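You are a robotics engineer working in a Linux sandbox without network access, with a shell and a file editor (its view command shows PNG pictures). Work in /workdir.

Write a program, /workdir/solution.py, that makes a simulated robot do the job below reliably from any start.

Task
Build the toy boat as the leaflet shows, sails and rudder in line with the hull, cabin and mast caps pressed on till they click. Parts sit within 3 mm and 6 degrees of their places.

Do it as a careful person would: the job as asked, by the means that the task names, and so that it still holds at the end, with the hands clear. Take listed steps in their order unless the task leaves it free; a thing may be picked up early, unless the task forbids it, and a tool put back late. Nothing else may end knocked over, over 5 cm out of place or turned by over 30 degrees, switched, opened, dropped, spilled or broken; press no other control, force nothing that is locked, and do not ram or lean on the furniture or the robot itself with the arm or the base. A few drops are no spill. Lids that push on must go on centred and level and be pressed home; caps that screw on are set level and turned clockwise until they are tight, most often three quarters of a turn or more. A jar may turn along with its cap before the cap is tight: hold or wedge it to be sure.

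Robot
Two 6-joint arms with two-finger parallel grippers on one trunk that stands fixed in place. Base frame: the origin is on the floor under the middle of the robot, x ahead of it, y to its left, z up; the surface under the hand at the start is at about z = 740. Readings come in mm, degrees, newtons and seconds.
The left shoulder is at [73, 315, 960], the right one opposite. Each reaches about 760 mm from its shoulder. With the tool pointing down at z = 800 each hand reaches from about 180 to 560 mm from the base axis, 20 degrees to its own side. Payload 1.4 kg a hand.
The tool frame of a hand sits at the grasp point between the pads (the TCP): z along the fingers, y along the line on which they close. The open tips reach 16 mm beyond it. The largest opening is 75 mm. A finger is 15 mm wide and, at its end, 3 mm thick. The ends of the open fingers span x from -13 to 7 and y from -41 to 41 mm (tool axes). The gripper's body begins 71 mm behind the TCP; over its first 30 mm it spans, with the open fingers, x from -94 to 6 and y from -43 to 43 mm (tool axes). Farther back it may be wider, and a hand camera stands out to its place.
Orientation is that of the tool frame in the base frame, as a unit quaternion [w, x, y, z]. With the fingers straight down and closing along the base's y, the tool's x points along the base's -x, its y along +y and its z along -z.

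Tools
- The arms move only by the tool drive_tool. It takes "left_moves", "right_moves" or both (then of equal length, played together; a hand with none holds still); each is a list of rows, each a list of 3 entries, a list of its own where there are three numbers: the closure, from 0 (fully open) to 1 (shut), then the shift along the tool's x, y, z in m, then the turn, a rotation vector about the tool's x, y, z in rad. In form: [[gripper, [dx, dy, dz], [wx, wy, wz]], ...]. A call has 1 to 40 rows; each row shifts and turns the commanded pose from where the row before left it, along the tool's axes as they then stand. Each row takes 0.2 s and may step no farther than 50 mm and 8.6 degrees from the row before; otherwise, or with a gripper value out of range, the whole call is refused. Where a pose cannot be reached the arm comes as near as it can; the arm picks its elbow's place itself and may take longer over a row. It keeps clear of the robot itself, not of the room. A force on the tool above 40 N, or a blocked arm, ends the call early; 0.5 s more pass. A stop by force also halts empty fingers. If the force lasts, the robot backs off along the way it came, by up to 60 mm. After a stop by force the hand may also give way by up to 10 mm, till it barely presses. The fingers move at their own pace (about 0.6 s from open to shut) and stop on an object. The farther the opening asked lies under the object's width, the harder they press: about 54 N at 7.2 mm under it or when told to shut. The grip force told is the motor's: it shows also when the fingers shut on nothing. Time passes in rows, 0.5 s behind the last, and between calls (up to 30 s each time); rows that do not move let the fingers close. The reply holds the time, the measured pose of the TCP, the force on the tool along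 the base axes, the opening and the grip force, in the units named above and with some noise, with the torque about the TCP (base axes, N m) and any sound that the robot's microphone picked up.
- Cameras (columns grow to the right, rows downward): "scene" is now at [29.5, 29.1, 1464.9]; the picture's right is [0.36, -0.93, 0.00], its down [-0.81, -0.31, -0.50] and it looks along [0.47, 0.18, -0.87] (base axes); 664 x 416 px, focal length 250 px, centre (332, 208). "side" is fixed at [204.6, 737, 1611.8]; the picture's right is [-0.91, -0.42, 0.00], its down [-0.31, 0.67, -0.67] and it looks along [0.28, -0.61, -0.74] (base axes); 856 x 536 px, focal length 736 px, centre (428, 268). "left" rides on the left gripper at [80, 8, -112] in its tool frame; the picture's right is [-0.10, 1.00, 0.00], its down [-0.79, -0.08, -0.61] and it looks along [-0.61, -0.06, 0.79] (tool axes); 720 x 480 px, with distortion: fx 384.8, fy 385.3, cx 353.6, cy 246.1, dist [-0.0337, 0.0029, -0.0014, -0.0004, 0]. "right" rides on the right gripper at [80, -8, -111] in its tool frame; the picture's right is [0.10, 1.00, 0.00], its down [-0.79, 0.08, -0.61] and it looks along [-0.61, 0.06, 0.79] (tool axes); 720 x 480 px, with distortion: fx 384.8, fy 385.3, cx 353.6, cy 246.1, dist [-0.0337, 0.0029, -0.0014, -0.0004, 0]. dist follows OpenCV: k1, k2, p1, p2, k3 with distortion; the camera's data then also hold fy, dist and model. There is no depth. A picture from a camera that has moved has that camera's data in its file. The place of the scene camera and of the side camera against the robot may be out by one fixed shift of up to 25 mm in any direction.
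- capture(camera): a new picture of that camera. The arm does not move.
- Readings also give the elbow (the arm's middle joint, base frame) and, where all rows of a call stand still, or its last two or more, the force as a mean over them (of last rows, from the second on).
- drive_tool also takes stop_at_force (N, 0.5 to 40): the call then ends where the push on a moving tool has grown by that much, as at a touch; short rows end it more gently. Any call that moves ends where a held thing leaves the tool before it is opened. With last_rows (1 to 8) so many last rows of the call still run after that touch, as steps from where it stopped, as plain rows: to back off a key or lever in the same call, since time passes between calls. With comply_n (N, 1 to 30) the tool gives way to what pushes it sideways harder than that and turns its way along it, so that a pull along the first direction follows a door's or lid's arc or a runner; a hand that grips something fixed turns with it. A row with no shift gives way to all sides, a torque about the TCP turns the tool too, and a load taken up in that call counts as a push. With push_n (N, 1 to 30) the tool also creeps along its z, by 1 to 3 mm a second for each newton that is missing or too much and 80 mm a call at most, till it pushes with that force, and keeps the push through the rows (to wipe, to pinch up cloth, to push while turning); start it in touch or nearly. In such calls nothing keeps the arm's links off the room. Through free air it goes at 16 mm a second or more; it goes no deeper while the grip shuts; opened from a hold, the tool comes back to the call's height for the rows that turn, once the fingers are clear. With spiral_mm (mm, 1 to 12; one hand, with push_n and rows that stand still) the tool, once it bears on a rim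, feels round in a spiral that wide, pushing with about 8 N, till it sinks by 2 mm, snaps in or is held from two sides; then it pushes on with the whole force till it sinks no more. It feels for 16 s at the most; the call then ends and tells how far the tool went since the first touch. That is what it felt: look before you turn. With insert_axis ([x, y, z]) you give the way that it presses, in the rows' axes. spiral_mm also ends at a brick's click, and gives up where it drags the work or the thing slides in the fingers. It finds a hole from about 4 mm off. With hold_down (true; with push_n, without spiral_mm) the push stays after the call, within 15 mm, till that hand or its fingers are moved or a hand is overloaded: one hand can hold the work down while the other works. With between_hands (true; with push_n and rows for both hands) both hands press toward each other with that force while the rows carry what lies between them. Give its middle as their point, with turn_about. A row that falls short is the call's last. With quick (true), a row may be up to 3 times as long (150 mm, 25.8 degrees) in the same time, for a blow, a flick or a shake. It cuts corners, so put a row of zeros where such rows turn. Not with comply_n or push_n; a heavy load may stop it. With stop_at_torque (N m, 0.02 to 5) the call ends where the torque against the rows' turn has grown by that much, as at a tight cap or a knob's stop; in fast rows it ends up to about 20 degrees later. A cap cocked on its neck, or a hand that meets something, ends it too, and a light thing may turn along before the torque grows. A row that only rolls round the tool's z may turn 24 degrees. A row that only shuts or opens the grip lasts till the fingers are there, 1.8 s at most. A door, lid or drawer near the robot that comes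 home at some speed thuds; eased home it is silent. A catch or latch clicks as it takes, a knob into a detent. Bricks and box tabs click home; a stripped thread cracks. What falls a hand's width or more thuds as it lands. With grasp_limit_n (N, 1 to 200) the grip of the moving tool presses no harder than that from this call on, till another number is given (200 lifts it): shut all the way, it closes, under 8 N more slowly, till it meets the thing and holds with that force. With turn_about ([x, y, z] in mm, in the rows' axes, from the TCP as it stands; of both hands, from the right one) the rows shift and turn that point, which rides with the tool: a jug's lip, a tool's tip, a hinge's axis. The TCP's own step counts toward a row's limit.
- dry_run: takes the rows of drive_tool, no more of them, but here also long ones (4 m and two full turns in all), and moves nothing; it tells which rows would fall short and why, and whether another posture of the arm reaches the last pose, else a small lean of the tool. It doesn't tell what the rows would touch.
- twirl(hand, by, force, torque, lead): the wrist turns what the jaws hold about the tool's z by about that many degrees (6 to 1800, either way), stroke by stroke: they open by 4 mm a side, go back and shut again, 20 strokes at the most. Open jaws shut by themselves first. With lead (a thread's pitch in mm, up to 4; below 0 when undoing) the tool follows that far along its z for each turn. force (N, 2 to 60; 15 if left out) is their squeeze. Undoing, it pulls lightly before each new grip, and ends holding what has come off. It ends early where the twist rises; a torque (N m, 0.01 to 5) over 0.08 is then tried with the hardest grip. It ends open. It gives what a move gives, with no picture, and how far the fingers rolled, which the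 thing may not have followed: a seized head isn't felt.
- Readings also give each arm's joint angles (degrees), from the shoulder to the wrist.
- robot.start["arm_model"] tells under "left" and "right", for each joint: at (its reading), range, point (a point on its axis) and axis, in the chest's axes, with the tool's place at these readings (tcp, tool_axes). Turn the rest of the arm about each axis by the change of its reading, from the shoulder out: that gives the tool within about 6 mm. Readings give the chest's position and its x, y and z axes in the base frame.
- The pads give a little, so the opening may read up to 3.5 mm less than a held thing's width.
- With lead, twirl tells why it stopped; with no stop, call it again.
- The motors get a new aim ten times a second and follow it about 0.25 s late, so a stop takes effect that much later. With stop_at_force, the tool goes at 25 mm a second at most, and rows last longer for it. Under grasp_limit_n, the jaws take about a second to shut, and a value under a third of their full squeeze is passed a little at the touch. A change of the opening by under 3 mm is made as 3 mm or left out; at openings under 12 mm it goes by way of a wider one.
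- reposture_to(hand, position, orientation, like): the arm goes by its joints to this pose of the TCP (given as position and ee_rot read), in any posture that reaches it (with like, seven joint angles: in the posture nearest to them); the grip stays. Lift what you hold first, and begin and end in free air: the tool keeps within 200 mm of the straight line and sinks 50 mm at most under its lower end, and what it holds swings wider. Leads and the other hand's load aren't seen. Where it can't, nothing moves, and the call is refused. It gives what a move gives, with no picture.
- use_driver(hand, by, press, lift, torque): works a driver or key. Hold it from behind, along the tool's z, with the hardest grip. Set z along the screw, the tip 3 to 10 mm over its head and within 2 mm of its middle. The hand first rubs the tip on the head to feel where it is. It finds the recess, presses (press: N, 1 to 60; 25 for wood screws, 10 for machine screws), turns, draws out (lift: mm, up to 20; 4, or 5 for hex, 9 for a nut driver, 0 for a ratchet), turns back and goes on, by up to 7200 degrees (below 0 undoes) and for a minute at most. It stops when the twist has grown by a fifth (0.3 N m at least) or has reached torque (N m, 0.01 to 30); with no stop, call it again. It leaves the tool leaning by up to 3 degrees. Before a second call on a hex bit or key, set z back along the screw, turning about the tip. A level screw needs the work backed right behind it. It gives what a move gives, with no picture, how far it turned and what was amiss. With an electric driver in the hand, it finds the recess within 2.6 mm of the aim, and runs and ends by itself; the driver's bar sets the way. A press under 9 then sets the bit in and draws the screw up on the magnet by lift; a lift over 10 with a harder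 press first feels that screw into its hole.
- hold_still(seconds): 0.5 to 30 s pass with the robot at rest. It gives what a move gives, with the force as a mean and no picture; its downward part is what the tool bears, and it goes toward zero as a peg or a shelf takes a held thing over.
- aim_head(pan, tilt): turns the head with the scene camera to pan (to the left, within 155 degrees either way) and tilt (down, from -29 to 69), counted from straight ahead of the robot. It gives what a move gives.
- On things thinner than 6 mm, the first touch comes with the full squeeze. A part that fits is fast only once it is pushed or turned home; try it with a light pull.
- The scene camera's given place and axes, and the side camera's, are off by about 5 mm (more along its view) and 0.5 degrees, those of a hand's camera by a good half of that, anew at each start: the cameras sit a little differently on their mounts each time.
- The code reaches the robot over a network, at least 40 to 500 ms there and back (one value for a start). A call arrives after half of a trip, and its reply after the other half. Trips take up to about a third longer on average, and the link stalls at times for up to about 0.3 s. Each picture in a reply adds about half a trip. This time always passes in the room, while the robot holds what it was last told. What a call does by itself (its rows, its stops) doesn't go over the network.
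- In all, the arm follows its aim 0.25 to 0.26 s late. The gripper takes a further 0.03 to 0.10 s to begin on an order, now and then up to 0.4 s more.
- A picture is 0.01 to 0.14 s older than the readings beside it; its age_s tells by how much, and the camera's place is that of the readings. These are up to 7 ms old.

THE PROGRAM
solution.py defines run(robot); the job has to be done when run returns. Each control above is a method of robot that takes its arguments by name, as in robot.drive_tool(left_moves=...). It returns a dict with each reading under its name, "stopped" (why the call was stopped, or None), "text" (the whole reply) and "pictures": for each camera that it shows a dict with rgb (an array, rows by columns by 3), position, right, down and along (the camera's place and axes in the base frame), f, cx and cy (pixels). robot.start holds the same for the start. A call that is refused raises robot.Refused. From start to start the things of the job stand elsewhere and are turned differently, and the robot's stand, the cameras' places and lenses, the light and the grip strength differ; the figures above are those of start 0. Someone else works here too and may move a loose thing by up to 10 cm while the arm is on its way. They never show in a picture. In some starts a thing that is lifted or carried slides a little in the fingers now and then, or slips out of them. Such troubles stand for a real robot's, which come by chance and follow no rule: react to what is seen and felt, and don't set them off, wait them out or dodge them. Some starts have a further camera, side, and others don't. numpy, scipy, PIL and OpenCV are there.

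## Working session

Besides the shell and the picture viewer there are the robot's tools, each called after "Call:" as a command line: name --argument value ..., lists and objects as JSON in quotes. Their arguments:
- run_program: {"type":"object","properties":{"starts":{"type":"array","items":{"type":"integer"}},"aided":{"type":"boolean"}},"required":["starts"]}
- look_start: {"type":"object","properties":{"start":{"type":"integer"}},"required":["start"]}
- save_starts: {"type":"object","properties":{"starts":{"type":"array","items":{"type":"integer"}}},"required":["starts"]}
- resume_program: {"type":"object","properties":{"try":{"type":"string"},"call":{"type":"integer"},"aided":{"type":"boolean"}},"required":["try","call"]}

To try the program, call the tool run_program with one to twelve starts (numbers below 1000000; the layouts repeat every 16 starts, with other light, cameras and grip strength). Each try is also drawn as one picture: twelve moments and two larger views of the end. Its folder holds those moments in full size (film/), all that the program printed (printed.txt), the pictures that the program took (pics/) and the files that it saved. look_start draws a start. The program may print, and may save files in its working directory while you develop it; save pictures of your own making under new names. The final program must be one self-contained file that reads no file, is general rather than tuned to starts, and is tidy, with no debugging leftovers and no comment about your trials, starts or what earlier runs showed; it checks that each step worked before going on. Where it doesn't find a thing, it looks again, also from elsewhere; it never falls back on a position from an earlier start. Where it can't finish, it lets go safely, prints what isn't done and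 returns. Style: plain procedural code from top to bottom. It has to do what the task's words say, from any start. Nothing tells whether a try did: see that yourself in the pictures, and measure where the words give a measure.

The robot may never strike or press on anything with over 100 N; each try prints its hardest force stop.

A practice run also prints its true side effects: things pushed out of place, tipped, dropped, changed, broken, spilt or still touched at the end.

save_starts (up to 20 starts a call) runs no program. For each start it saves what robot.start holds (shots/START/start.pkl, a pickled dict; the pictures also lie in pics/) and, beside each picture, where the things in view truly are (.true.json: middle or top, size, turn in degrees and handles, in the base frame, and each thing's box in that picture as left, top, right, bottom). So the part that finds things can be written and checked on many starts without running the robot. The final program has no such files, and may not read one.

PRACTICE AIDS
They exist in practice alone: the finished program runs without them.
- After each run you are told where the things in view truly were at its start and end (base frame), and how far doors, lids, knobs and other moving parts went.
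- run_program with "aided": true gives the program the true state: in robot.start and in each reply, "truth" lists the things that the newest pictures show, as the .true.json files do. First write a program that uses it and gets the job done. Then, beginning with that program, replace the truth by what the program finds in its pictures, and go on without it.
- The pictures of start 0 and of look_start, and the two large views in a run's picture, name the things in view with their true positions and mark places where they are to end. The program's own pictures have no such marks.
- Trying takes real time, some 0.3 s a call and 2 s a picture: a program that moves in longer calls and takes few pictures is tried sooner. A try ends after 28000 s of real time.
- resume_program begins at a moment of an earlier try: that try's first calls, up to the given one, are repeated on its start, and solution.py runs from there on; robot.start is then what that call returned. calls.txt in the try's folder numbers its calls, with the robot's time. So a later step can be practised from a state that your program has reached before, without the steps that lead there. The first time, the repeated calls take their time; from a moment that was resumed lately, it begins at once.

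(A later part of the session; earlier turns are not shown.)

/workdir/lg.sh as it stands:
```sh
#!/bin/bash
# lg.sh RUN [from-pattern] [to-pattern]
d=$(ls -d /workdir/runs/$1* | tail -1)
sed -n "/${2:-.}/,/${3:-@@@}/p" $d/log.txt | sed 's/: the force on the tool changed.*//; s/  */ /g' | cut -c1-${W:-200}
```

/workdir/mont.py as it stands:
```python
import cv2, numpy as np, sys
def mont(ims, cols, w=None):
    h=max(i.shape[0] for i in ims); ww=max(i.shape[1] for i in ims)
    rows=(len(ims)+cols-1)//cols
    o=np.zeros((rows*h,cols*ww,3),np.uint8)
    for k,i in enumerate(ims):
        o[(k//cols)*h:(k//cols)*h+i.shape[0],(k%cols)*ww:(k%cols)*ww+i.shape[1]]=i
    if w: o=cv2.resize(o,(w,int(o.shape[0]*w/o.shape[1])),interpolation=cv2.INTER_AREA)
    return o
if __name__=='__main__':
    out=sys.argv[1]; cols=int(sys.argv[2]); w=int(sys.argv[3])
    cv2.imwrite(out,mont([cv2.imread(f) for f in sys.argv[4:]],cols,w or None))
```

```bash
cd /workdir && sed -n '/^\[125 /,/^\[138 /p' runs/022_start26/log.txt | cut -c1-250; ls runs/022_start26 | head -30; ls runs/022_start26/pics | wc -l; ./lg.sh 022_start21 '^.831 ' | grep -v 'look v' | grep -v 'says stopped' | grep -v '\] seek' | grep -v 'in hand' | grep -v review | head -150 | cut -c1-110
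```

```text
[125 194] look v041 cabin 66/0.70 hull 214/0.72 || cabin 72/0.92 hull 340/0.95
[125 194] off [-0.8  0.2] -3.8 0.2 -0.0 False [0.4 0.2 0.2]
[126 195] pressed [ 0.  0. -3.] [-1.   1.4 -1.1] 0.6 [-1.7 -2.8  5.4] None
[127 196] pressed [ 1.  -1.4 -6. ] [-1.2  1.5 -1.4] 0.3 [-2.6 -6.1 10.2] None
[128 198] pressed [ 2.2 -2.9 -9. ] [-1.1  1.6 -2.1] -0.4 [-1.6 -6.9 12.3] None
[129 199] pressed [  3.3  -4.5 -12. ] [-0.8  1.4 -2.5] -0.8 [-3.9 -6.2 14. ] None
[130 201] pressed [  4.  -6. -15.] [-0.8  2.3 -2.8] -1.1 [-2.2 -6.3 15.2] None
[131 202] pressed [  4.9  -8.3 -18. ] [-0.7  1.9 -2.8] -1.1 [-2.7 -4.4 14.8] None
[132 203] pressed [  5.6 -10.2 -21. ] [-1.1  2.2 -3.2] -1.5 [-2.7 -4.9 16.2] None
[133 205]   says heard: snap
[133 205] pressed [  6.7 -12.4 -24. ] [-0.7  2.8 -3.9] -2.2 [-2.9 -5.9 17.6] None
[134 207]   says heard: pop
[134 207] eased [0.  3.2 1.3] [ 2.1  2.4 -1.9]
[138 211] look v042 hull 283/0.96 cabin 161/0.96 || hull 367/0.97 cabin 100/0.90
calls.txt
film
film.png
log.txt
pics
printed.txt
solution.py
state_0017_survey.pkl
state_0025_trouble.pkl
state_0044_moor.pkl
state_0088_ballast.pkl
state_0138_cabin.pkl
state_0193_rudder.pkl
state_0230_ring.pkl
state_0268_mast.pkl
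state_0302_mast.pkl
state_0354_sail.pkl
state_0400_sail.pkl
state_0443_cap.pkl
state_0497_cap.pkl
state_0501_review.pkl
state_0503_park.pkl
v001_0.jpg
v002_0.jpg
v003_0.jpg
v004_0.jpg
v005_0.jpg
v006_0.jpg
v007_0.jpg
v008_0.jpg
432
[831 1042] TROUBLE the red sail does not go in
[831 1042] == state trouble
[832 1044] plan red sail left 0.9 [ 5.8 -28. 22.8] -74.7 [ 0. 0. 94.]
[835 1052] says right hand out of reach, approached as far as the arm can: row 21 (row 21: the arm would meet 
[835 1052] travel right 2 [ 26.8 -58.3 139.3 51. 76.1 -7.3] [-3.6 2.2 -1.5 0.8 -0.4 -0.3] None
[836 1053] says right hand out of reach, approached as far as the arm can: row 2 (row 2: the arm would meet th
[836 1053] travel right 2 [ 26.8 -58.3 139.3 51. 76.1 -7.3] [-3. 2.1 -1.4 0.8 0. -0.1] None
[837 1054] says right hand out of reach, approached as far as the arm can: row 2 (row 2: the arm would meet th
[837 1054] travel right 2 [ 26.8 -58.3 139.3 51. 76.1 -7.3] [-3. 2.2 -1.4 0.8 0. -0.1] None
[839 1056] off [1.7 1.6] 32.7 0.6 -0.1 False [0.6 0.6 0.4]
[843 1060] off [-1.9 -0.7] 9.6 0.4 -0.2 False [0.5 0.4 0.4]
[847 1064] off [-0. -0.2] 20.1 0.2 -0.1 True [0.5 0.5 0.4]
[851 1067] off [1.6 0.4] 21.8 0.1 0.0 True [0.5 0.5 0.4]
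[855 1071] off [-0.2 -0.5] 18.0 0.4 0.0 True [0.4 0.5 0.4]
[859 1076] off [-1.2 -0.8] 16.4 0.4 0.1 True [0.5 0.5 0.4]
[863 1080] off [-0.6 -0.3] 18.5 0.4 0.1 True [0.5 0.5 0.4]
[867 1084] off [-0.2 -0.1] 21.2 0.2 0.0 True [0.4 0.5 0.4]
[871 1088] off [ 0.2 -0.1] 20.3 0.2 -0.0 True [0.4 0.5 0.4]
[875 1092] off [-0.3 -0.4] 18.6 0.4 -0.0 True [0.4 0.5 0.4]
[879 1097] off [-0.4 -0.5] 19.6 0.2 -0.0 True [0.4 0.5 0.3]
[883 1101] off [-0.4 -0.6] 17.4 0.4 -0.0 True [0.4 0.5 0.4]
[887 1105] off [ 0.4 -0.4] 18.5 0.2 0.1 True [0.4 0.5 0.4]
[891 1109] off [ 0.2 -0.4] 20.7 0.1 0.0 True [0.4 0.5 0.4]
[895 1113] off [ 0.3 -0.5] 19.7 0.2 0.1 True [0.4 0.5 0.4]
[899 1118] off [ 0.1 -0.5] 19.1 0.3 0.0 True [0.4 0.5 0.4]
[903 1122] off [-0.1 -0.6] 21.4 0.2 0.0 True [0.5 0.5 0.4]
[907 1126] off [ 0.9 -0.3] 20.4 0.1 0.1 True [0.4 0.5 0.3]
[911 1130] off [ 1.5 -0.1] 20.1 0.2 0.2 True [0.5 0.5 0.4]
[915 1135] off [ 0.2 -0.7] 16.9 0.2 0.1 True [0.5 0.5 0.4]
[919 1139] off [-0. -0.7] 17.5 0.3 0.2 True [0.5 0.5 0.4]
[923 1143] off [-0.5 -1. ] 17.0 0.3 0.2 True [0.4 0.5 0.4]
[927 1148] off [ 0.1 -0.7] 21.4 0.3 0.3 True [0.5 0.6 0.4]
[931 1152] off [ 0.8 -0.2] 19.3 0.2 0.3 True [0.4 0.5 0.4]
[935 1156] off [2.1 0.5] 21.5 0.4 0.4 True [0.5 0.5 0.4]
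[939 1160] off [-0. -0.4] 14.6 0.4 0.3 True [0.4 0.5 0.4]
[943 1165] off [-0.1 -0.4] 17.1 0.3 0.3 True [0.4 0.5 0.4]
[947 1169] off [-0.1 -0.4] 17.9 0.4 0.3 True [0.4 0.5 0.4]
[951 1173] off [ 0.4 -0.2] 21.1 0.1 0.2 True [0.4 0.5 0.4]
[955 1177] off [1.4 0.1] 18.3 0.2 0.2 True [0.4 0.5 0.4]
[959 1182] off [ 0.9 -0.2] 15.5 0.3 0.2 True [0.4 0.5 0.4]
[963 1186] off [ 1.1 -0.2] 22.2 0.2 0.2 True [0.5 0.5 0.3]
[967 1190] off [-0.2 -0.7] 17.3 0.4 0.2 True [0.5 0.5 0.4]
[971 1194] off [ 0.4 -0.6] 20.2 0.2 0.2 True [0.4 0.5 0.3]
[975 1198] off [ 0.8 -0.4] 18.8 0.2 0.2 True [0.4 0.5 0.3]
[979 1202] off [ 1.6 -0.2] 20.8 0.2 0.2 True [0.4 0.5 0.3]
[983 1206] off [ 0.3 -0.7] 18.2 0.3 0.3 True [0.5 0.5 0.4]
[987 1210] off [ 0.4 -0.6] 11.8 0.4 0.4 False [0.4 0.5 0.4]
[991 1214] off [ 0.9 -0.3] 4.3 0.2 0.1 False [0.5 0.5 0.4]
[994 1218] off [ 0.1 -0.4] -5.8 0.2 0.1 False [0.5 0.5 0.4]
[998 1224] off [-0.4 -0.5] -51.1 0.1 -0.0 False [0.4 0.4 0.5]
[1002 1232] off [ 1.2 -1.1] -93.1 0.2 -0.1 False [0.4 0.5 0.5]
[1006 1238] off [1.9 0.5] -114.6 0.2 -0.0 True [0.5 0.6 0.5]
[1010 1242] seen on red sail mast 261.0 0.91
[1010 1242] result red sail [-0.6 0.6] 0.9 2.8 -0.3 False
[1010 1242] == state sail
[1010 1242] plan white sail left 2.2 [ 6.8 -27.4 27.4] -74.6 [ 0. 0. 94.]
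[1018 1250] at grip white sail [-0.1 0. 1.2 0.1 0. -0. ]
[1019 1250] gripped 14.6 16.2
[1025 1263] off [-3.5 -9.4] 30.4 1.8 1.0 False [1.1 1.1 0.5]
[1029 1268] off [-1.4 1.1] 14.4 0.3 1.1 False [0.7 0.6 0.4]
[1033 1273] off [ 2.8 -0.8] 9.3 2.0 -0.4 True [0.7 0.5 0.4]
[1037 1279] off [0.8 0.9] 12.8 0.5 -0.4 False [0.9 0.6 0.4]
[1041 1283] off [-0.3 0.2] 3.3 0.2 -0.3 False [1.1 0.7 0.4]
[1044 1288] off [7.9 4.2] -0.9 1.2 -0.4 True [0.5 0.4 0.5]
[1048 1294] off [-0.4 0.7] 13.0 0.2 -0.2 False [0.8 0.7 0.4]
[1052 1300] off [15. 11.8] 9.6 1.6 -0.2 True [1.1 1.1 0.4]
[1056 1305] off [8.3 3.1] 10.6 2.2 -0.4 False [0.7 0.6 0.4]
[1060 1309] off [ 0.7 -0.1] 14.1 1.0 -0.0 False [0.6 0.6 0.4]
[1064 1315] off [ 4.9 -0.6] 9.5 1.7 0.2 True [0.6 0.5 0.4]
[1068 1320] off [-0.4 -0.4] 12.2 0.3 0.5 False [0.6 0.5 0.4]
[1075 1330] off [-2.5 1.7] 3.4 0.2 0.3 False [0.7 0.6 0.4]
[1079 1334] off [0.9 3.7] 13.6 0.0 0.1 False [1. 0.4 0.5]
[1083 1339] off [-0.7 0.5] 12.6 0.2 -0.2 False [1.6 0.6 0.6]
[1087 1345] off [2.9 2.7] 8.7 1.8 -0.2 True [0.9 0.4 0.5]
[1091 1350] off [4.2 2.1] 12.0 1.1 -0.2 False [0.6 0.3 0.5]
[1095 1355] off [-0. -0.1] 13.1 0.1 -0.0 False [0.6 0.3 0.5]
[1102 1363] off [-0.8 -0.6] 4.8 0.2 0.1 False [0.5 0.3 0.4]
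[1105 1366] off [-0.3 -0.2] -5.9 0.1 0.1 False [0.5 0.3 0.4]
[1109 1374] off [-0.2 0.2] -49.8 0.1 0.2 False [0.5 0.4 0.4]
[1113 1383] off [-0.3 0.3] -94.8 0.2 -0.0 False [0.5 0.3 0.4]
[1117 1390] off [ 0.6 -0.1] -114.6 0.1 -0.2 True [0.5 0.3 0.5]
[1121 1395] seen on white sail mast 228.0 0.97
[1121 1395] result white sail [-0. 0.2] 0.5 2.5 0.4 False
[1121 1395] == state sail
[1121 1395] plan mast cap right 2.3 [ 0. -47. 0.] 45.3 [ 0. 0. 12.5]
[1128 1403] at grip mast cap [-1.3 0. -0.4 0.1 0.1 0. ]
[1129 1403] gripped 16.7 18
[1135 1416] off [-7.9 -5.6] 24.7 0.5 0.0 False [0.8 0.4 0.4]
[1139 1420] off [-0.9 1.3] 4.5 0.1 0.0 False [0.9 0.3 0.3]
[1143 1425] off [-0.5 0.8] 4.1 0.3 0.0 False [0.7 0.3 0.3]
[1147 1429] off [-0.5 -0.7] 3.7 0.0 0.0 False [0.6 0.3 0.3]
[1150 1433] off [ 0.2 -0.4] -5.8 0.0 0.0 False [0.6 0.3 0.3]
[1151 1436] pressed [ 0. 0. -3.] [ 0.2 -0.4 -2.3] 1.5 [-0.1 0.6 1.8] None
[1152 1438] pressed [-0.2 0.4 -6. ] [ 2.6 2.2 -2.8] 1.0 [1.6 1. 3.9] None
[1153 1440] pressed [-2.8 -1.9 -9. ] [ 3.6 2.7 -2.6] 1.3 [0.8 0.8 5.2] None
[1154 1441] pressed [ -6.4 -4.6 -12. ] [ 2.3 2.4 -2.7] 1.1 [1.7 1.4 6.1] None
[1155 1443] pressed [ -8.7 -7. -15. ] [ 2.2 2.1 -3. ] 0.8 [0.3 1.3 5.5] None
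[1156 1445] pressed [-10.9 -9.1 -18. ] [ 2.5 1.2 -3.2] 0.6 [0.3 1. 7.3] None
[1157 1446] pressed [-13.4 -10.3 -21. ] [ 2. 2.3 -3.7] 0.2 [0.3 0.1 9. ] None
[1158 1448] pressed [-15.4 -12.6 -24. ] [ 1.9 1.5 -3.6] 0.2 [-1.1 -0.4 6.9] None
[1159 1450] pressed [-17.3 -14.2 -27. ] [ 1.9 2.4 -4.2] -0.4 [ 0. 0.3 10.3] None
[1160 1451] pressed [-19.2 -16.6 -30. ] [ 2.9 1.7 -4.6] -0.8 [-0.2 0.9 12.1] None
[1161 1453] pressed [-22.1 -18.3 -33. ] [ 1.8 1.2 -5.4] -1.5 [ 1.2 0.4 10.9] None
[1162 1455] pressed [-23.9 -19.5 -36. ] [ 1.8 1.8 -5.7] -1.9 [ 0.7 0.2 12.8] None
[1163 1457] pressed [-25.7 -21.2 -39. ] [ 1.8 1.4 -6.2] -2.4 [ 0.3 0.2 12.9] None
[1164 1458] pressed [-27.5 -22.6 -42. ] [ 2.5 2.3 -6.6] -2.8 [ 0.6 0.5 13.3] None
[1165 1460] pressed [-30. -25. -45.] [ 1.3 1.3 -7.9] -4.1 [ 1. 0.7 13.4] None
[1166 1462] pressed [-31.3 -26.3 -48. ] [ 1.2 0.8 -9.2] -5.4 [ 0.5 0.8 13.2] None
[1167 1464] pressed [-32.5 -27. -51. ] [ 1.6 0.9 -10.5] -6.7 [-0.3 0.1 14.9] None
[1168 1466] pressed [-34.2 -27.9 -54. ] [ 1.8 1.9 -10.8] -7.0 [-0.1 0.5 15. ] None
[1169 1467] pressed [-35.9 -29.8 -57. ] [ 2.2 1.7 -11.1] -7.3 [ 0.2 -0.2 15. ] None
[1170 1469] pressed [-38.1 -31.5 -60. ] [ 1.4 1.1 -12. ] -8.1 [-0.1 0. 15.5] None
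[1171 1471] pressed [-39.5 -32.6 -63. ] [ 1.2 0.9 -13.5] -9.7 [ 0.5 -0.3 15.9] None
[1172 1473] pressed [-40.8 -33.5 -66. ] [ 1.6 0.8 -14.2] -10.4 [-0.3 0. 17.9] None
[1173 1475] pressed [-42.4 -34.3 -69. ] [ 1.7 1.6 -14.5] -10.6 [-0.4 -1.2 18.4] None
[1174 1477] pressed [-44.1 -35.9 -72. ] [ 1.7 0.8 -14.9] -11.1 [-1.6 0.5 18.8] None
[1175 1478] pressed [-45.8 -36.7 -75. ] [ 1.1 1.8 -14.9] -11.0 [-0.8 -0.2 19.3] None
[1176 1481] says heard: snap
[1176 1481] eased [ 1.7 1.5 -3.1] [-1.8 -2.2 -1.7]
[1180 1484] seen on mast cap mast 94.0 0.98
[1180 1484] result mast cap [-5.7 0.7] 0.3 2.3 0.0 True
[1180 1484] == state cap
[1180 1485] plan mast cap right 1.1 [ 0. -28. 0.] 45.2 [ 0. 0. 12.5]
[1189 1492] at grip mast cap [ 1.2 -0.4 -0.7 -0. -0.1 0.3]
[1190 1493] gripped 16.8 18
[1196 1506] off [-1.1 -7.1] 24.7 0.5 0.0 False [0.8 0.4 0.6]
[1200 1511] off [-1.5 -0.8] 7.0 0.1 0.0 True [0.7 0.3 0.4]
[1204 1516] off [-1.8 -0. ] 5.3 0.6 0.0 False [0.5 0.3 0.4]
[1208 1521] off [-0.5 0.4] 4.1 0.3 0.0 False [0.5 0.3 0.4]
[1211 1525] off [0.4 0.4] -5.0 0.3 0.0 False [0.5 0.3 0.3]
[1212 1528] pressed [ 0. 0. -3.] [ 0.8 0.3 -2. ] 2.6 [0.4 0.1 1.1] None
[1213 1530] pressed [-0.8 -0.3 -6. ] [ 3.1 2.8 -2.9] 1.7 [1.2 1.8 5.3] None
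[1214 1532] pressed [-3.9 -3.1 -9. ] [ 3.3 4.3 -3.8] 0.9 [1.3 2.7 8.5] None
[1215 1534] pressed [ -7.2 -7.4 -12. ] [ 2.3 3.4 -4.2] 0.4 [1.3 1. 9.6] None
[1216 1536] pressed [ -9.6 -10.8 -15. ] [ 2.7 3.1 -4.5] 0.1 [ 1.1 1.7 10.2] None
[1217 1538] pressed [-12.2 -13.9 -18. ] [ 2.4 3. -5.2] -0.5 [ 1.5 1.2 11.8] None
[1218 1540] pressed [-14.6 -16.8 -21. ] [ 2.6 2.9 -5.6] -0.9 [ 0.4 0.9 14.3] None
[1219 1542] pressed [-17.1 -19.7 -24. ] [ 2.3 2.9 -6.3] -1.7 [ 0.6 -0.2 15.9] None
[1220 1545] pressed [-19.5 -22.7 -27. ] [ 2.6 3.4 -7.1] -2.4 [ 0.7 -1.1 16.5] None
[1221 1547] pressed [-22.1 -26. -30. ] [ 2.5 3.2 -7.4] -2.7 [ 0.6 -0.5 17.9] None
[1222 1549] pressed [-24.7 -29.3 -33. ] [ 2.8 2.7 -8.3] -3.7 [ 0. -1.1 19.2] None
[1223 1551] pressed [-27.5 -32. -36. ] [ 2.1 2.6 -9.9] -5.2 [ 1.1 -1.4 18.9] None
[1224 1553] pressed [-29.6 -34.5 -39. ] [ 1.6 1.8 -11.1] -6.4 [ 0.2 0.3 20.1] None
[1225 1555] pressed [-31.2 -36.3 -42. ] [ 1.5 1.6 -13.1] -8.4 [ 1.5 -0.7 20. ] None
[1226 1557] pressed [-32.7 -37.9 -45. ] [ 1.5 1.6 -14.8] -10.1 [-0.3 0.4 20. ] None
[1227 1559] pressed [-34.2 -39.5 -48. ] [ 2. 2.5 -15.6] -11.0 [ 1.3 -1. 22.7] None
[1228 1561] says heard: snap
[1228 1561] pressed [-36.2 -42. -51. ] [ 2.6 2.3 -16.2] -11.6 [ 0.9 -1.7 22.9] None
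[1229 1564] eased [ 5.9 1.3 -4.4] [-1.3 -3.3 -1.5]
[1233 1568] seen on mast cap mast 69.0 0.86
```

```bash
cd /workdir && ./lg.sh 022_start21 '^.1018 ' '^.1110 ' | grep -v 'says stopped' | cut -c1-220; cat show.py
```

```text
[1018 1250] at grip white sail [-0.1 0. 1.2 0.1 0. -0. ]
[1019 1250] gripped 14.6 16.2
[1021 1253] look v269 white_sail 166/0.94
[1021 1253] in hand [-0. -0.1 -0.2] 27.1 0.5
[1025 1263] look v270 white_sail 154/0.78 hull 51/0.96 cabin 20/0.87 mast 16/1.00 mast 1/0.12 red_sail 79/0.85 || white_sail 158/0.97 hull 46/0.85 life_ring 26/0.93 mast 22/0.92 mast 101/0.96 red_sail
[1025 1263] in hand [ 2.2 0.2 -2.6] 28.5 0.3
[1025 1263] off [-3.5 -9.4] 30.4 1.8 1.0 False [1.1 1.1 0.5]
[1029 1268] look v271 white_sail 160/0.77 hull 58/0.97 cabin 14/0.64 mast 12/0.80 mast 4/0.21 red_sail 83/0.84 || white_sail 160/0.98 hull 45/0.85 life_ring 27/0.96 mast 23/0.92 mast 101/0.97 red_sail
[1029 1268] off [-1.4 1.1] 14.4 0.3 1.1 False [0.7 0.6 0.4]
[1033 1273] look v272 white_sail 161/0.75 hull 52/0.87 cabin 3/0.38 mast 16/0.89 mast 6/0.33 red_sail 79/0.84 || white_sail 160/0.99 hull 47/0.87 life_ring 27/0.96 mast 22/0.88 mast 88/0.87 red_sail 1
[1033 1273] off [ 2.8 -0.8] 9.3 2.0 -0.4 True [0.7 0.5 0.4]
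[1037 1279] look v273 white_sail 159/0.75 hull 59/0.95 cabin 7/0.44 mast 16/1.00 mast 4/0.17 red_sail 81/0.87 || white_sail 159/0.97 hull 48/0.83 life_ring 27/0.96 mast 23/0.92 mast 4/0.04 red_sail 13
[1037 1279] off [0.8 0.9] 12.8 0.5 -0.4 False [0.9 0.6 0.4]
[1041 1283] look v274 white_sail 162/0.78 hull 60/0.98 cabin 8/0.33 mast 14/0.93 mast 3/0.23 red_sail 79/0.76 || white_sail 159/0.98 hull 46/0.84 life_ring 28/1.00 mast 22/0.88 mast 3/0.03 red_sail 12
[1041 1283] off [-0.3 0.2] 3.3 0.2 -0.3 False [1.1 0.7 0.4]
[1044 1288] look v275 white_sail 165/0.79 hull 54/0.87 cabin 8/0.47 mast 16/0.89 mast 7/0.24 red_sail 83/0.84 || white_sail 155/0.96 hull 45/0.83 life_ring 28/1.00 mast 22/0.88 mast 89/0.93 red_sail 1
[1044 1288] off [7.9 4.2] -0.9 1.2 -0.4 True [0.5 0.4 0.5]
[1048 1294] look v276 white_sail 165/0.79 hull 59/0.98 cabin 12/0.57 mast 17/1.00 mast 9/0.41 red_sail 78/0.81 || white_sail 162/0.99 hull 46/0.85 life_ring 26/0.93 mast 23/0.96 mast 7/0.07 red_sail 1
[1048 1294] off [-0.4 0.7] 13.0 0.2 -0.2 False [0.8 0.7 0.4]
[1052 1300] look v277 white_sail 167/0.78 hull 58/0.95 cabin 0/0.00 mast 16/0.94 mast 2/0.22 red_sail 80/0.85 || white_sail 159/0.98 hull 49/0.86 life_ring 27/0.96 mast 21/0.88 mast 99/0.97 red_sail 1
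[1052 1300] off [15. 11.8] 9.6 1.6 -0.2 True [1.1 1.1 0.4]
[1056 1305] look v278 white_sail 103/0.52 hull 51/0.88 cabin 4/0.21 mast 18/1.00 mast 6/0.27 red_sail 80/0.82 || white_sail 127/0.78 hull 46/0.82 life_ring 27/0.96 mast 23/0.96 mast 97/0.95 red_sail 1
[1056 1305] off [8.3 3.1] 10.6 2.2 -0.4 False [0.7 0.6 0.4]
[1060 1309] look v279 white_sail 107/0.56 hull 55/0.96 cabin 12/0.57 mast 16/0.94 mast 6/0.26 red_sail 76/0.73 || white_sail 121/0.76 hull 49/0.84 life_ring 27/0.96 mast 21/0.88 mast 100/0.96 red_sail
[1060 1309] off [ 0.7 -0.1] 14.1 1.0 -0.0 False [0.6 0.6 0.4]
[1064 1315] look v280 white_sail 135/0.69 hull 55/0.96 cabin 15/0.60 mast 16/0.94 mast 11/0.58 red_sail 85/0.83 || white_sail 135/0.83 hull 47/0.83 life_ring 28/1.00 mast 20/0.83 mast 97/0.93 red_sail
[1064 1315] off [ 4.9 -0.6] 9.5 1.7 0.2 True [0.6 0.5 0.4]
[1068 1320] look v281 white_sail 125/0.65 hull 61/1.00 cabin 18/0.62 mast 16/0.94 mast 7/0.32 red_sail 75/0.71 || white_sail 139/0.87 hull 49/0.85 life_ring 26/0.93 mast 21/0.88 mast 96/0.91 red_sail 
[1068 1320] off [-0.4 -0.4] 12.2 0.3 0.5 False [0.6 0.5 0.4]
[1072 1325] look v282 white_sail 125/0.66 hull 62/0.97 cabin 20/0.65 mast 16/0.94 mast 4/0.20 red_sail 72/0.64 || white_sail 131/0.82 hull 47/0.85 life_ring 27/0.96 mast 20/0.83 mast 94/0.93 red_sail 
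[1075 1330] look v283 white_sail 122/0.65 hull 62/0.95 cabin 20/0.74 mast 16/0.94 mast 6/0.29 red_sail 73/0.65 || white_sail 83/0.68 hull 35/0.95 life_ring 16/0.94 mast 20/0.71 mast 25/0.27 red_sail 7
[1075 1330] off [-2.5 1.7] 3.4 0.2 0.3 False [0.7 0.6 0.4]
[1079 1334] look v284 white_sail 135/0.68 hull 61/0.98 cabin 17/0.74 mast 15/0.94 mast 5/0.16 red_sail 70/0.69 || white_sail 86/0.68 hull 29/0.85 life_ring 17/0.94 mast 23/0.79 mast 92/0.93 red_sail 7
[1079 1334] off [0.9 3.7] 13.6 0.0 0.1 False [1. 0.4 0.5]
[1083 1339] look v285 white_sail 136/0.71 hull 55/0.96 cabin 15/0.88 mast 16/0.89 mast 2/0.08 red_sail 78/0.74 || white_sail 83/0.67 hull 29/0.85 life_ring 16/0.94 mast 22/0.76 mast 94/0.95 red_sail 7
[1083 1339] off [-0.7 0.5] 12.6 0.2 -0.2 False [1.6 0.6 0.6]
[1087 1345] look v286 white_sail 122/0.61 hull 57/0.98 cabin 16/0.89 mast 17/1.00 mast 21/0.78 red_sail 87/0.84 || white_sail 82/0.64 hull 31/0.91 life_ring 15/1.00 mast 22/0.76 mast 88/0.97 red_sail 
[1087 1345] off [2.9 2.7] 8.7 1.8 -0.2 True [0.9 0.4 0.5]
[1091 1350] look v287 white_sail 131/0.68 hull 53/0.96 cabin 15/0.88 mast 17/1.00 mast 25/0.86 red_sail 84/0.85 || white_sail 85/0.66 hull 31/0.91 life_ring 15/1.00 mast 21/0.75 mast 91/0.97 red_sail 
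[1091 1350] off [4.2 2.1] 12.0 1.1 -0.2 False [0.6 0.3 0.5]
[1095 1355] look v288 white_sail 155/0.82 hull 52/0.96 cabin 16/1.00 mast 15/1.00 mast 23/1.00 red_sail 84/0.82 || white_sail 82/0.66 hull 30/0.88 life_ring 15/1.00 mast 22/0.79 mast 92/0.97 red_sail 
[1095 1355] off [-0. -0.1] 13.1 0.1 -0.0 False [0.6 0.3 0.5]
[1099 1359] look v289 white_sail 163/0.87 hull 56/0.98 cabin 16/0.94 mast 13/0.93 mast 17/1.00 red_sail 89/0.82 || white_sail 84/0.67 hull 29/0.85 life_ring 15/1.00 mast 23/0.82 mast 87/0.99 red_sail 
[1102 1363] look v290 white_sail 160/0.85 hull 54/0.96 cabin 16/1.00 mast 12/0.80 mast 16/1.00 red_sail 86/0.78 || white_sail 146/0.90 hull 45/0.90 life_ring 23/0.96 mast 24/0.92 mast 90/0.97 red_sail
[1102 1363] off [-0.8 -0.6] 4.8 0.2 0.1 False [0.5 0.3 0.4]
[1105 1366] look v291 white_sail 156/0.84 hull 59/0.98 cabin 16/1.00 mast 14/0.93 mast 19/1.00 red_sail 97/0.82 || white_sail 153/0.94 hull 40/0.78 life_ring 23/0.96 mast 22/0.88 mast 79/0.98 red_sail
[1105 1366] off [-0.3 -0.2] -5.9 0.1 0.1 False [0.5 0.3 0.4]
[1109 1374] look v292 white_sail 158/0.86 hull 70/0.99 cabin 23/0.75 mast 14/0.82 mast 11/0.85 red_sail 84/0.67 || white_sail 120/0.94 hull 46/0.88 life_ring 23/0.96 mast 23/0.92 mast 46/1.00 red_sail
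[1109 1374] off [-0.2 0.2] -49.8 0.1 0.2 False [0.5 0.4 0.4]
[1113 1383] look v293 white_sail 160/0.84 hull 96/0.98 cabin 34/0.66 mast 7/1.00 red_sail 55/0.62 || white_sail 117/0.94 hull 43/0.81 life_ring 25/1.00 mast 23/0.96 mast 11/1.00 red_sail 132/0.96 rudd
[1113 1383] off [-0.3 0.3] -94.8 0.2 -0.0 False [0.5 0.3 0.4]
[1117 1390] look v294 white_sail 134/0.81 hull 111/0.96 cabin 46/0.82 mast 19/0.53 red_sail 25/0.43 || white_sail 95/0.93 hull 20/0.74 life_ring 17/0.94 mast 24/0.96 red_sail 129/0.94 rudder 42/0.95
[1117 1390] off [ 0.6 -0.1] -114.6 0.1 -0.2 True [0.5 0.3 0.5]
[1121 1395] look v295 hull 73/0.99 cabin 29/0.68 mast 26/0.81 red_sail 66/0.62 white_sail 108/0.96 || hull 22/0.81 life_ring 14/0.93 mast 22/0.92 mast 13/0.81 red_sail 130/0.95 white_sail 120/0.97 rud
[1121 1395] seen on white sail mast 228.0 0.97
[1121 1395] result white sail [-0. 0.2] 0.5 2.5 0.4 False
[1121 1395] == state sail
[1121 1395] plan mast cap right 2.3 [ 0. -47. 0.] 45.3 [ 0. 0. 12.5]
[1124 1401] look v296 mast_cap 62/0.95
[1126 1402] look v297 mast_cap 62/0.98
[1128 1403] at grip mast cap [-1.3 0. -0.4 0.1 0.1 0. ]
[1129 1403] gripped 16.7 18
[1131 1406] look v298 mast_cap 34/0.81
[1131 1406] in hand [-0.8 0.1 -2.8] 45.0 -0.1
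[1135 1416] look v299 mast_cap 40/0.87 hull 27/0.93 life_ring 6/0.60 mast 24/0.69 mast 20/0.74 red_sail 134/1.00 white_sail 159/0.96 rudder 43/0.90 || mast_cap 13/0.76 hull 12/1.00 mast 15/0.88 mast 2
[1135 1416] in hand [ 0.1 0.1 -4.1] 44.5 -0.3
[1135 1416] off [-7.9 -5.6] 24.7 0.5 0.0 False [0.8 0.4 0.4]
[1139 1420] look v300 mast_cap 42/0.93 hull 44/0.98 life_ring 17/0.94 mast 29/0.78 mast 23/0.82 red_sail 171/0.95 white_sail 181/0.98 rudder 46/0.90 || mast_cap 8/0.73 hull 12/1.00 mast 14/0.93 mast 2
[1139 1420] off [-0.9 1.3] 4.5 0.1 0.0 False [0.9 0.3 0.3]
[1143 1425] look v301 mast_cap 41/0.89 hull 39/0.89 life_ring 17/0.89 mast 28/0.74 mast 21/0.72 red_sail 169/0.94 white_sail 183/0.97 rudder 45/0.88 || mast_cap 9/0.82 hull 12/1.00 mast 15/1.00 mast 2
[1143 1425] off [-0.5 0.8] 4.1 0.3 0.0 False [0.7 0.3 0.3]
[1147 1429] look v302 mast_cap 39/0.91 hull 38/0.93 life_ring 20/1.00 mast 27/0.75 mast 22/0.79 red_sail 172/0.94 white_sail 182/0.97 rudder 48/0.94 || mast_cap 10/0.91 hull 12/1.00 mast 15/1.00 mast 
[1147 1429] off [-0.5 -0.7] 3.7 0.0 0.0 False [0.6 0.3 0.3]
[1150 1433] look v303 mast_cap 38/0.84 hull 49/0.89 life_ring 27/0.96 mast 13/0.76 mast 24/0.89 red_sail 195/0.89 white_sail 184/0.92 rudder 44/0.88 || mast_cap 10/0.83 hull 12/1.00 mast 4/0.67 mast 2
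[1150 1433] off [ 0.2 -0.4] -5.8 0.0 0.0 False [0.6 0.3 0.3]
[1151 1436] pressed [ 0. 0. -3.] [ 0.2 -0.4 -2.3] 1.5 [-0.1 0.6 1.8] None
[1152 1438] pressed [-0.2 0.4 -6. ] [ 2.6 2.2 -2.8] 1.0 [1.6 1. 3.9] None
[1153 1440] pressed [-2.8 -1.9 -9. ] [ 3.6 2.7 -2.6] 1.3 [0.8 0.8 5.2] None
[1154 1441] pressed [ -6.4 -4.6 -12. ] [ 2.3 2.4 -2.7] 1.1 [1.7 1.4 6.1] None
[1155 1443] pressed [ -8.7 -7. -15. ] [ 2.2 2.1 -3. ] 0.8 [0.3 1.3 5.5] None
[1156 1445] pressed [-10.9 -9.1 -18. ] [ 2.5 1.2 -3.2] 0.6 [0.3 1. 7.3] None
[1157 1446] pressed [-13.4 -10.3 -21. ] [ 2. 2.3 -3.7] 0.2 [0.3 0.1 9. ] None
[1158 1448] pressed [-15.4 -12.6 -24. ] [ 1.9 1.5 -3.6] 0.2 [-1.1 -0.4 6.9] None
[1159 1450] pressed [-17.3 -14.2 -27. ] [ 1.9 2.4 -4.2] -0.4 [ 0. 0.3 10.3] None
[1160 1451] pressed [-19.2 -16.6 -30. ] [ 2.9 1.7 -4.6] -0.8 [-0.2 0.9 12.1] None
[1161 1453] pressed [-22.1 -18.3 -33. ] [ 1.8 1.2 -5.4] -1.5 [ 1.2 0.4 10.9] None
[1162 1455] pressed [-23.9 -19.5 -36. ] [ 1.8 1.8 -5.7] -1.9 [ 0.7 0.2 12.8] None
[1163 1457] pressed [-25.7 -21.2 -39. ] [ 1.8 1.4 -6.2] -2.4 [ 0.3 0.2 12.9] None
[1164 1458] pressed [-27.5 -22.6 -42. ] [ 2.5 2.3 -6.6] -2.8 [ 0.6 0.5 13.3] None
[1165 1460] pressed [-30. -25. -45.] [ 1.3 1.3 -7.9] -4.1 [ 1. 0.7 13.4] None
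[1166 1462] pressed [-31.3 -26.3 -48. ] [ 1.2 0.8 -9.2] -5.4 [ 0.5 0.8 13.2] None
[1167 1464] pressed [-32.5 -27. -51. ] [ 1.6 0.9 -10.5] -6.7 [-0.3 0.1 14.9] None
[1168 1466] pressed [-34.2 -27.9 -54. ] [ 1.8 1.9 -10.8] -7.0 [-0.1 0.5 15. ] None
[1169 1467] pressed [-35.9 -29.8 -57. ] [ 2.2 1.7 -11.1] -7.3 [ 0.2 -0.2 15. ] None
[1170 1469] pressed [-38.1 -31.5 -60. ] [ 1.4 1.1 -12. ] -8.1 [-0.1 0. 15.5] None
[1171 1471] pressed [-39.5 -32.6 -63. ] [ 1.2 0.9 -13.5] -9.7 [ 0.5 -0.3 15.9] None
[1172 1473] pressed [-40.8 -33.5 -66. ] [ 1.6 0.8 -14.2] -10.4 [-0.3 0. 17.9] None
[1173 1475] pressed [-42.4 -34.3 -69. ] [ 1.7 1.6 -14.5] -10.6 [-0.4 -1.2 18.4] None
[1174 1477] pressed [-44.1 -35.9 -72. ] [ 1.7 0.8 -14.9] -11.1 [-1.6 0.5 18.8] None
[1175 1478] pressed [-45.8 -36.7 -75. ] [ 1.1 1.8 -14.9] -11.0 [-0.8 -0.2 19.3] None
[1176 1481] says heard: snap
[1176 1481] eased [ 1.7 1.5 -3.1] [-1.8 -2.2 -1.7]
[1180 1484] look v304 mast_cap 64/0.97 mast 1/0.50 mast 24/0.89 red_sail 94/0.93 white_sail 140/0.98 rudder 28/0.93 || hull 12/1.00 mast_cap 30/1.00 mast 1/1.00 mast 23/0.92 red_sail 81/0.93 white_sai
[1180 1484] seen on mast cap mast 94.0 0.98
[1180 1484] result mast cap [-5.7 0.7] 0.3 2.3 0.0 True
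[1180 1484] == state cap
[1180 1485] plan mast cap right 1.1 [ 0. -28. 0.] 45.2 [ 0. 0. 12.5]
[1183 1489] look v305 mast_cap 56/1.00
[1185 1491] look v306 mast_cap 60/1.00
[1189 1492] at grip mast cap [ 1.2 -0.4 -0.7 -0. -0.1 0.3]
[1190 1493] gripped 16.8 18
[1192 1496] look v307 mast_cap 36/0.92
[1192 1496] in hand [-2.3 0. 1.3] 27.2 -0.0
[1196 1506] look v308 mast_cap 22/0.55 hull 25/0.86 life_ring 8/1.00 mast_cap 38/0.95 mast 21/0.66 red_sail 52/0.79 white_sail 142/0.94 rudder 61/0.88 || mast_cap 15/1.00 hull 32/0.82 cabin 23/0.70 ma
[1196 1506] in hand [-0.3 -0. -2.2] 27.8 0.1
[1196 1506] off [-1.1 -7.1] 24.7 0.5 0.0 False [0.8 0.4 0.6]
[1200 1511] look v309 mast_cap 22/0.55 hull 33/0.70 life_ring 14/1.00 mast_cap 33/0.75 mast 20/0.71 red_sail 88/0.69 white_sail 155/0.93 rudder 67/0.99 || mast_cap 14/1.00 hull 31/0.79 cabin 24/0.73 m
[1200 1511] off [-1.5 -0.8] 7.0 0.1 0.0 True [0.7 0.3 0.4]
[1204 1516] look v310 mast_cap 24/0.62 hull 42/0.86 life_ring 15/1.00 mast_cap 34/0.74 mast 21/0.78 red_sail 107/0.77 white_sail 158/0.92 rudder 64/0.97 || mast_cap 14/1.00 hull 32/0.82 cabin 21/0.66 
[1204 1516] off [-1.8 -0. ] 5.3 0.6 0.0 False [0.5 0.3 0.4]
[1208 1521] look v311 mast_cap 24/0.62 hull 41/0.80 life_ring 18/1.00 mast_cap 32/0.74 mast 19/0.70 red_sail 113/0.82 white_sail 155/0.92 rudder 65/0.96 || mast_cap 13/1.00 hull 34/0.85 cabin 23/0.71 
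[1208 1521] off [-0.5 0.4] 4.1 0.3 0.0 False [0.5 0.3 0.4]
[1211 1525] look v312 mast_cap 16/0.41 hull 42/0.81 life_ring 24/1.00 mast_cap 33/0.65 mast 9/1.00 red_sail 137/0.74 white_sail 161/0.93 rudder 67/0.97 || mast_cap 13/0.87 hull 34/0.89 cabin 23/0.75 m
[1211 1525] off [0.4 0.4] -5.0 0.3 0.0 False [0.5 0.3 0.3]
[1212 1528] pressed [ 0. 0. -3.] [ 0.8 0.3 -2. ] 2.6 [0.4 0.1 1.1] None
[1213 1530] pressed [-0.8 -0.3 -6. ] [ 3.1 2.8 -2.9] 1.7 [1.2 1.8 5.3] None
[1214 1532] pressed [-3.9 -3.1 -9. ] [ 3.3 4.3 -3.8] 0.9 [1.3 2.7 8.5] None
[1215 1534] pressed [ -7.2 -7.4 -12. ] [ 2.3 3.4 -4.2] 0.4 [1.3 1. 9.6] None
[1216 1536] pressed [ -9.6 -10.8 -15. ] [ 2.7 3.1 -4.5] 0.1 [ 1.1 1.7 10.2] None
[1217 1538] pressed [-12.2 -13.9 -18. ] [ 2.4 3. -5.2] -0.5 [ 1.5 1.2 11.8] None
[1218 1540] pressed [-14.6 -16.8 -21. ] [ 2.6 2.9 -5.6] -0.9 [ 0.4 0.9 14.3] None
[1219 1542] pressed [-17.1 -19.7 -24. ] [ 2.3 2.9 -6.3] -1.7 [ 0.6 -0.2 15.9] None
[1220 1545] pressed [-19.5 -22.7 -27. ] [ 2.6 3.4 -7.1] -2.4 [ 0.7 -1.1 16.5] None
[1221 1547] pressed [-22.1 -26. -30. ] [ 2.5 3.2 -7.4] -2.7 [ 0.6 -0.5 17.9] None
[1222 1549] pressed [-24.7 -29.3 -33. ] [ 2.8 2.7 -8.3] -3.7 [ 0. -1.1 19.2] None
[1223 1551] pressed [-27.5 -32. -36. ] [ 2.1 2.6 -9.9] -5.2 [ 1.1 -1.4 18.9] None
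[1224 1553] pressed [-29.6 -34.5 -39. ] [ 1.6 1.8 -11.1] -6.4 [ 0.2 0.3 20.1] None
[1225 1555] pressed [-31.2 -36.3 -42. ] [ 1.5 1.6 -13.1] -8.4 [ 1.5 -0.7 20. ] None
[1226 1557] pressed [-32.7 -37.9 -45. ] [ 1.5 1.6 -14.8] -10.1 [-0.3 0.4 20. ] None
[1227 1559] pressed [-34.2 -39.5 -48. ] [ 2. 2.5 -15.6] -11.0 [ 1.3 -1. 22.7] None
[1228 1561] says heard: snap
[1228 1561] pressed [-36.2 -42. -51. ] [ 2.6 2.3 -16.2] -11.6 [ 0.9 -1.7 22.9] None
[1229 1564] eased [ 5.9 1.3 -4.4] [-1.3 -3.3 -1.5]
[1233 1568] look v313 hull 15/1.00 mast_cap 41/0.82 red_sail 16/0.67 white_sail 116/0.94 rudder 61/0.92 || hull 36/0.95 cabin 21/0.69 mast_cap 15/0.71 mast_cap 28/0.93 mast 0/0.00 mast 1/1.00 red_sail
[1233 1568] seen on mast cap mast 69.0 0.86
[1233 1568] result mast cap [-3.7 -2.4] 0.6 1.8 0.0 True
[1233 1568] == state cap
[1234 1570] says left hand out of reach, approached as far as the arm can: row 6 (row 6: the arm can't take that pose from this posture; short by 7.0 mm and 2.0 degrees)
[1234 1570] travel left 4 [ 5.1 17.7 104.1 72.6 40.4 -107.6] [ 66. -85.9 21.6 0.7 67.2 96. ] None
[1238 1579] look v314 hull 136/0.95 cabin 55/0.92 life_ring 35/0.85 mast_cap 24/1.00 mast_cap 29/1.00 mast 3/1.00 mast 4/0.80 red_sail 102/0.92 white_sail 114/0.80 rudder 49/0.78 || hull 86/0.51 cabin
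[1238 1579] review ballast (0, 0.0) 0.0
[1238 1579] review cabin (np.float64(119.5), np.float64(0.9053030303030303)) 0.1
[1238 1579] review rudder (np.float64(84.0), np.float64(0.8484848484848485)) -0.7
[1238 1579] review life ring (np.float64(57.0), np.float64(0.8507462686567164)) 0.0
[1238 1579] review mast (np.float64(3.0), np.float64(1.0)) 0.0
[1238 1579] review mast (np.float64(4.0), np.float64(0.6666666666666666)) 0.0
[1238 1579] review red sail (np.float64(259.0), np.float64(0.9418181818181818)) -1.1
[1238 1579] review white sail (np.float64(210.0), np.float64(0.8366533864541833)) 0.1
[1238 1579] review mast cap (np.float64(51.0), np.float64(0.9622641509433962)) 0.0
[1238 1579] review mast cap (np.float64(55.0), np.float64(0.9821428571428571)) 0.0
[1238 1579] == state review
[1240 1585] == state park
[1240 1585] hull True [309.7 -0.5 740.1] -74.4 0.0 [2.7 2.7 0.2 0.1 0.1 0.4]
[1240 1585] rigging block True [447.9 259.9 740. ] -119.1 0.0 [2.8 3.4 0.2 0.1 0.1 0.5]
[1240 1585] ballast True [315.3 -19.4 762.1] 90.8 0.3 [2.8 2.8 0.5 1. 1.1 0.4]
[1240 1585] cabin True [314.9 -19.9 780.7] 105.6 0.7 [2.7 2.7 0.2 0.1 0.1 0.4]
[1240 1585] life ring True [288. 78.2 779.9] 90.9 1.0 [2.7 2.8 0.2 0.2 0.2 0.4]
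[1240 1585] mast cap True [330.6 -66.2 920.5] 45.5 3.0 [2.8 2.7 0.3 0.4 0.4 0.4]
[1240 1585] mast cap True [297.8 37.7 920.8] 45.2 2.2 [2.8 2.7 0.4 0.4 0.5 0.4]
[1240 1585] mast True [330.6 -72.9 779.7] -59.3 2.8 [2.7 2.8 0.3 0.3 0.2 0.4]
[1240 1585] mast True [299.9 32.7 779.5] -29.5 2.2 [2.7 2.8 0.3 0.3 0.2 0.4]
[1240 1585] red sail True [330.1 -71.9 806.9] -75.5 3.3 [2.7 2.8 0.3 0.2 0.2 0.5]
[1240 1585] white sail True [300.2 32.5 807. ] -74.3 3.2 [2.7 2.7 0.3 0.2 0.3 0.4]
[1240 1585] rudder True [273. 131.2 780.8] -75.1 3.1 [2.7 2.8 0.3 0.2 0.1 0.7]
[1240 1585] left [-8.8 1.4 5.4 0.4 -0.8 0.1] [-0.2 1. 0.5 -3.4 0.7 1.9] [-0.4 -1.8 -1.2 0.3 -0. -0.1] [1.5 1.6 1.2 0.2 0.2 0.2]
[1240 1585] right [-1.1 3.9 0.2 -0.2 -0.8 -0.1] [-0.3 1. -0.5 -0.5 -0.6 -4.6] [-1.4 -0.5 2.3 -0.4 0.1 0.3] [1.6 1.7 1.1 0.2 0.2 0.2]
import sys,cv2,numpy as np
# show.py run cols name[:x0,y0,x1,y1] ...
from mont import mont
import glob
d=sorted(glob.glob('/workdir/runs/'+sys.argv[1]+'*'))[-1]; cols=int(sys.argv[2]); ims=[]
W=1560//cols
for a in sys.argv[3:]:
    n,*b=a.split(':'); im=cv2.imread(f'{d}/{n}.jpg') if n[0]=='v' else cv2.imread(glob.glob(f'{d}/{n}*')[0])
    if b: x0,y0,x1,y1=map(int,b[0].split(',')); im=im[y0:y1,x0:x1]
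    k=min(W/im.shape[1],W*.75/im.shape[0]); im=cv2.resize(im,None,fx=k,fy=k,interpolation=cv2.INTER_AREA if k<1 else cv2.INTER_CUBIC)
    cv2.putText(im,n,(5,18),0,.6,(0,255,255),2); ims.append(im)
cv2.imwrite('/workdir/view/a.png',mont(ims,cols))
```

```bash
cd /workdir && python show.py 022_start21 3 v272_0 v273_0 v275_0 v272_1 v273_1 v275_1
```

```text
(no output)
```

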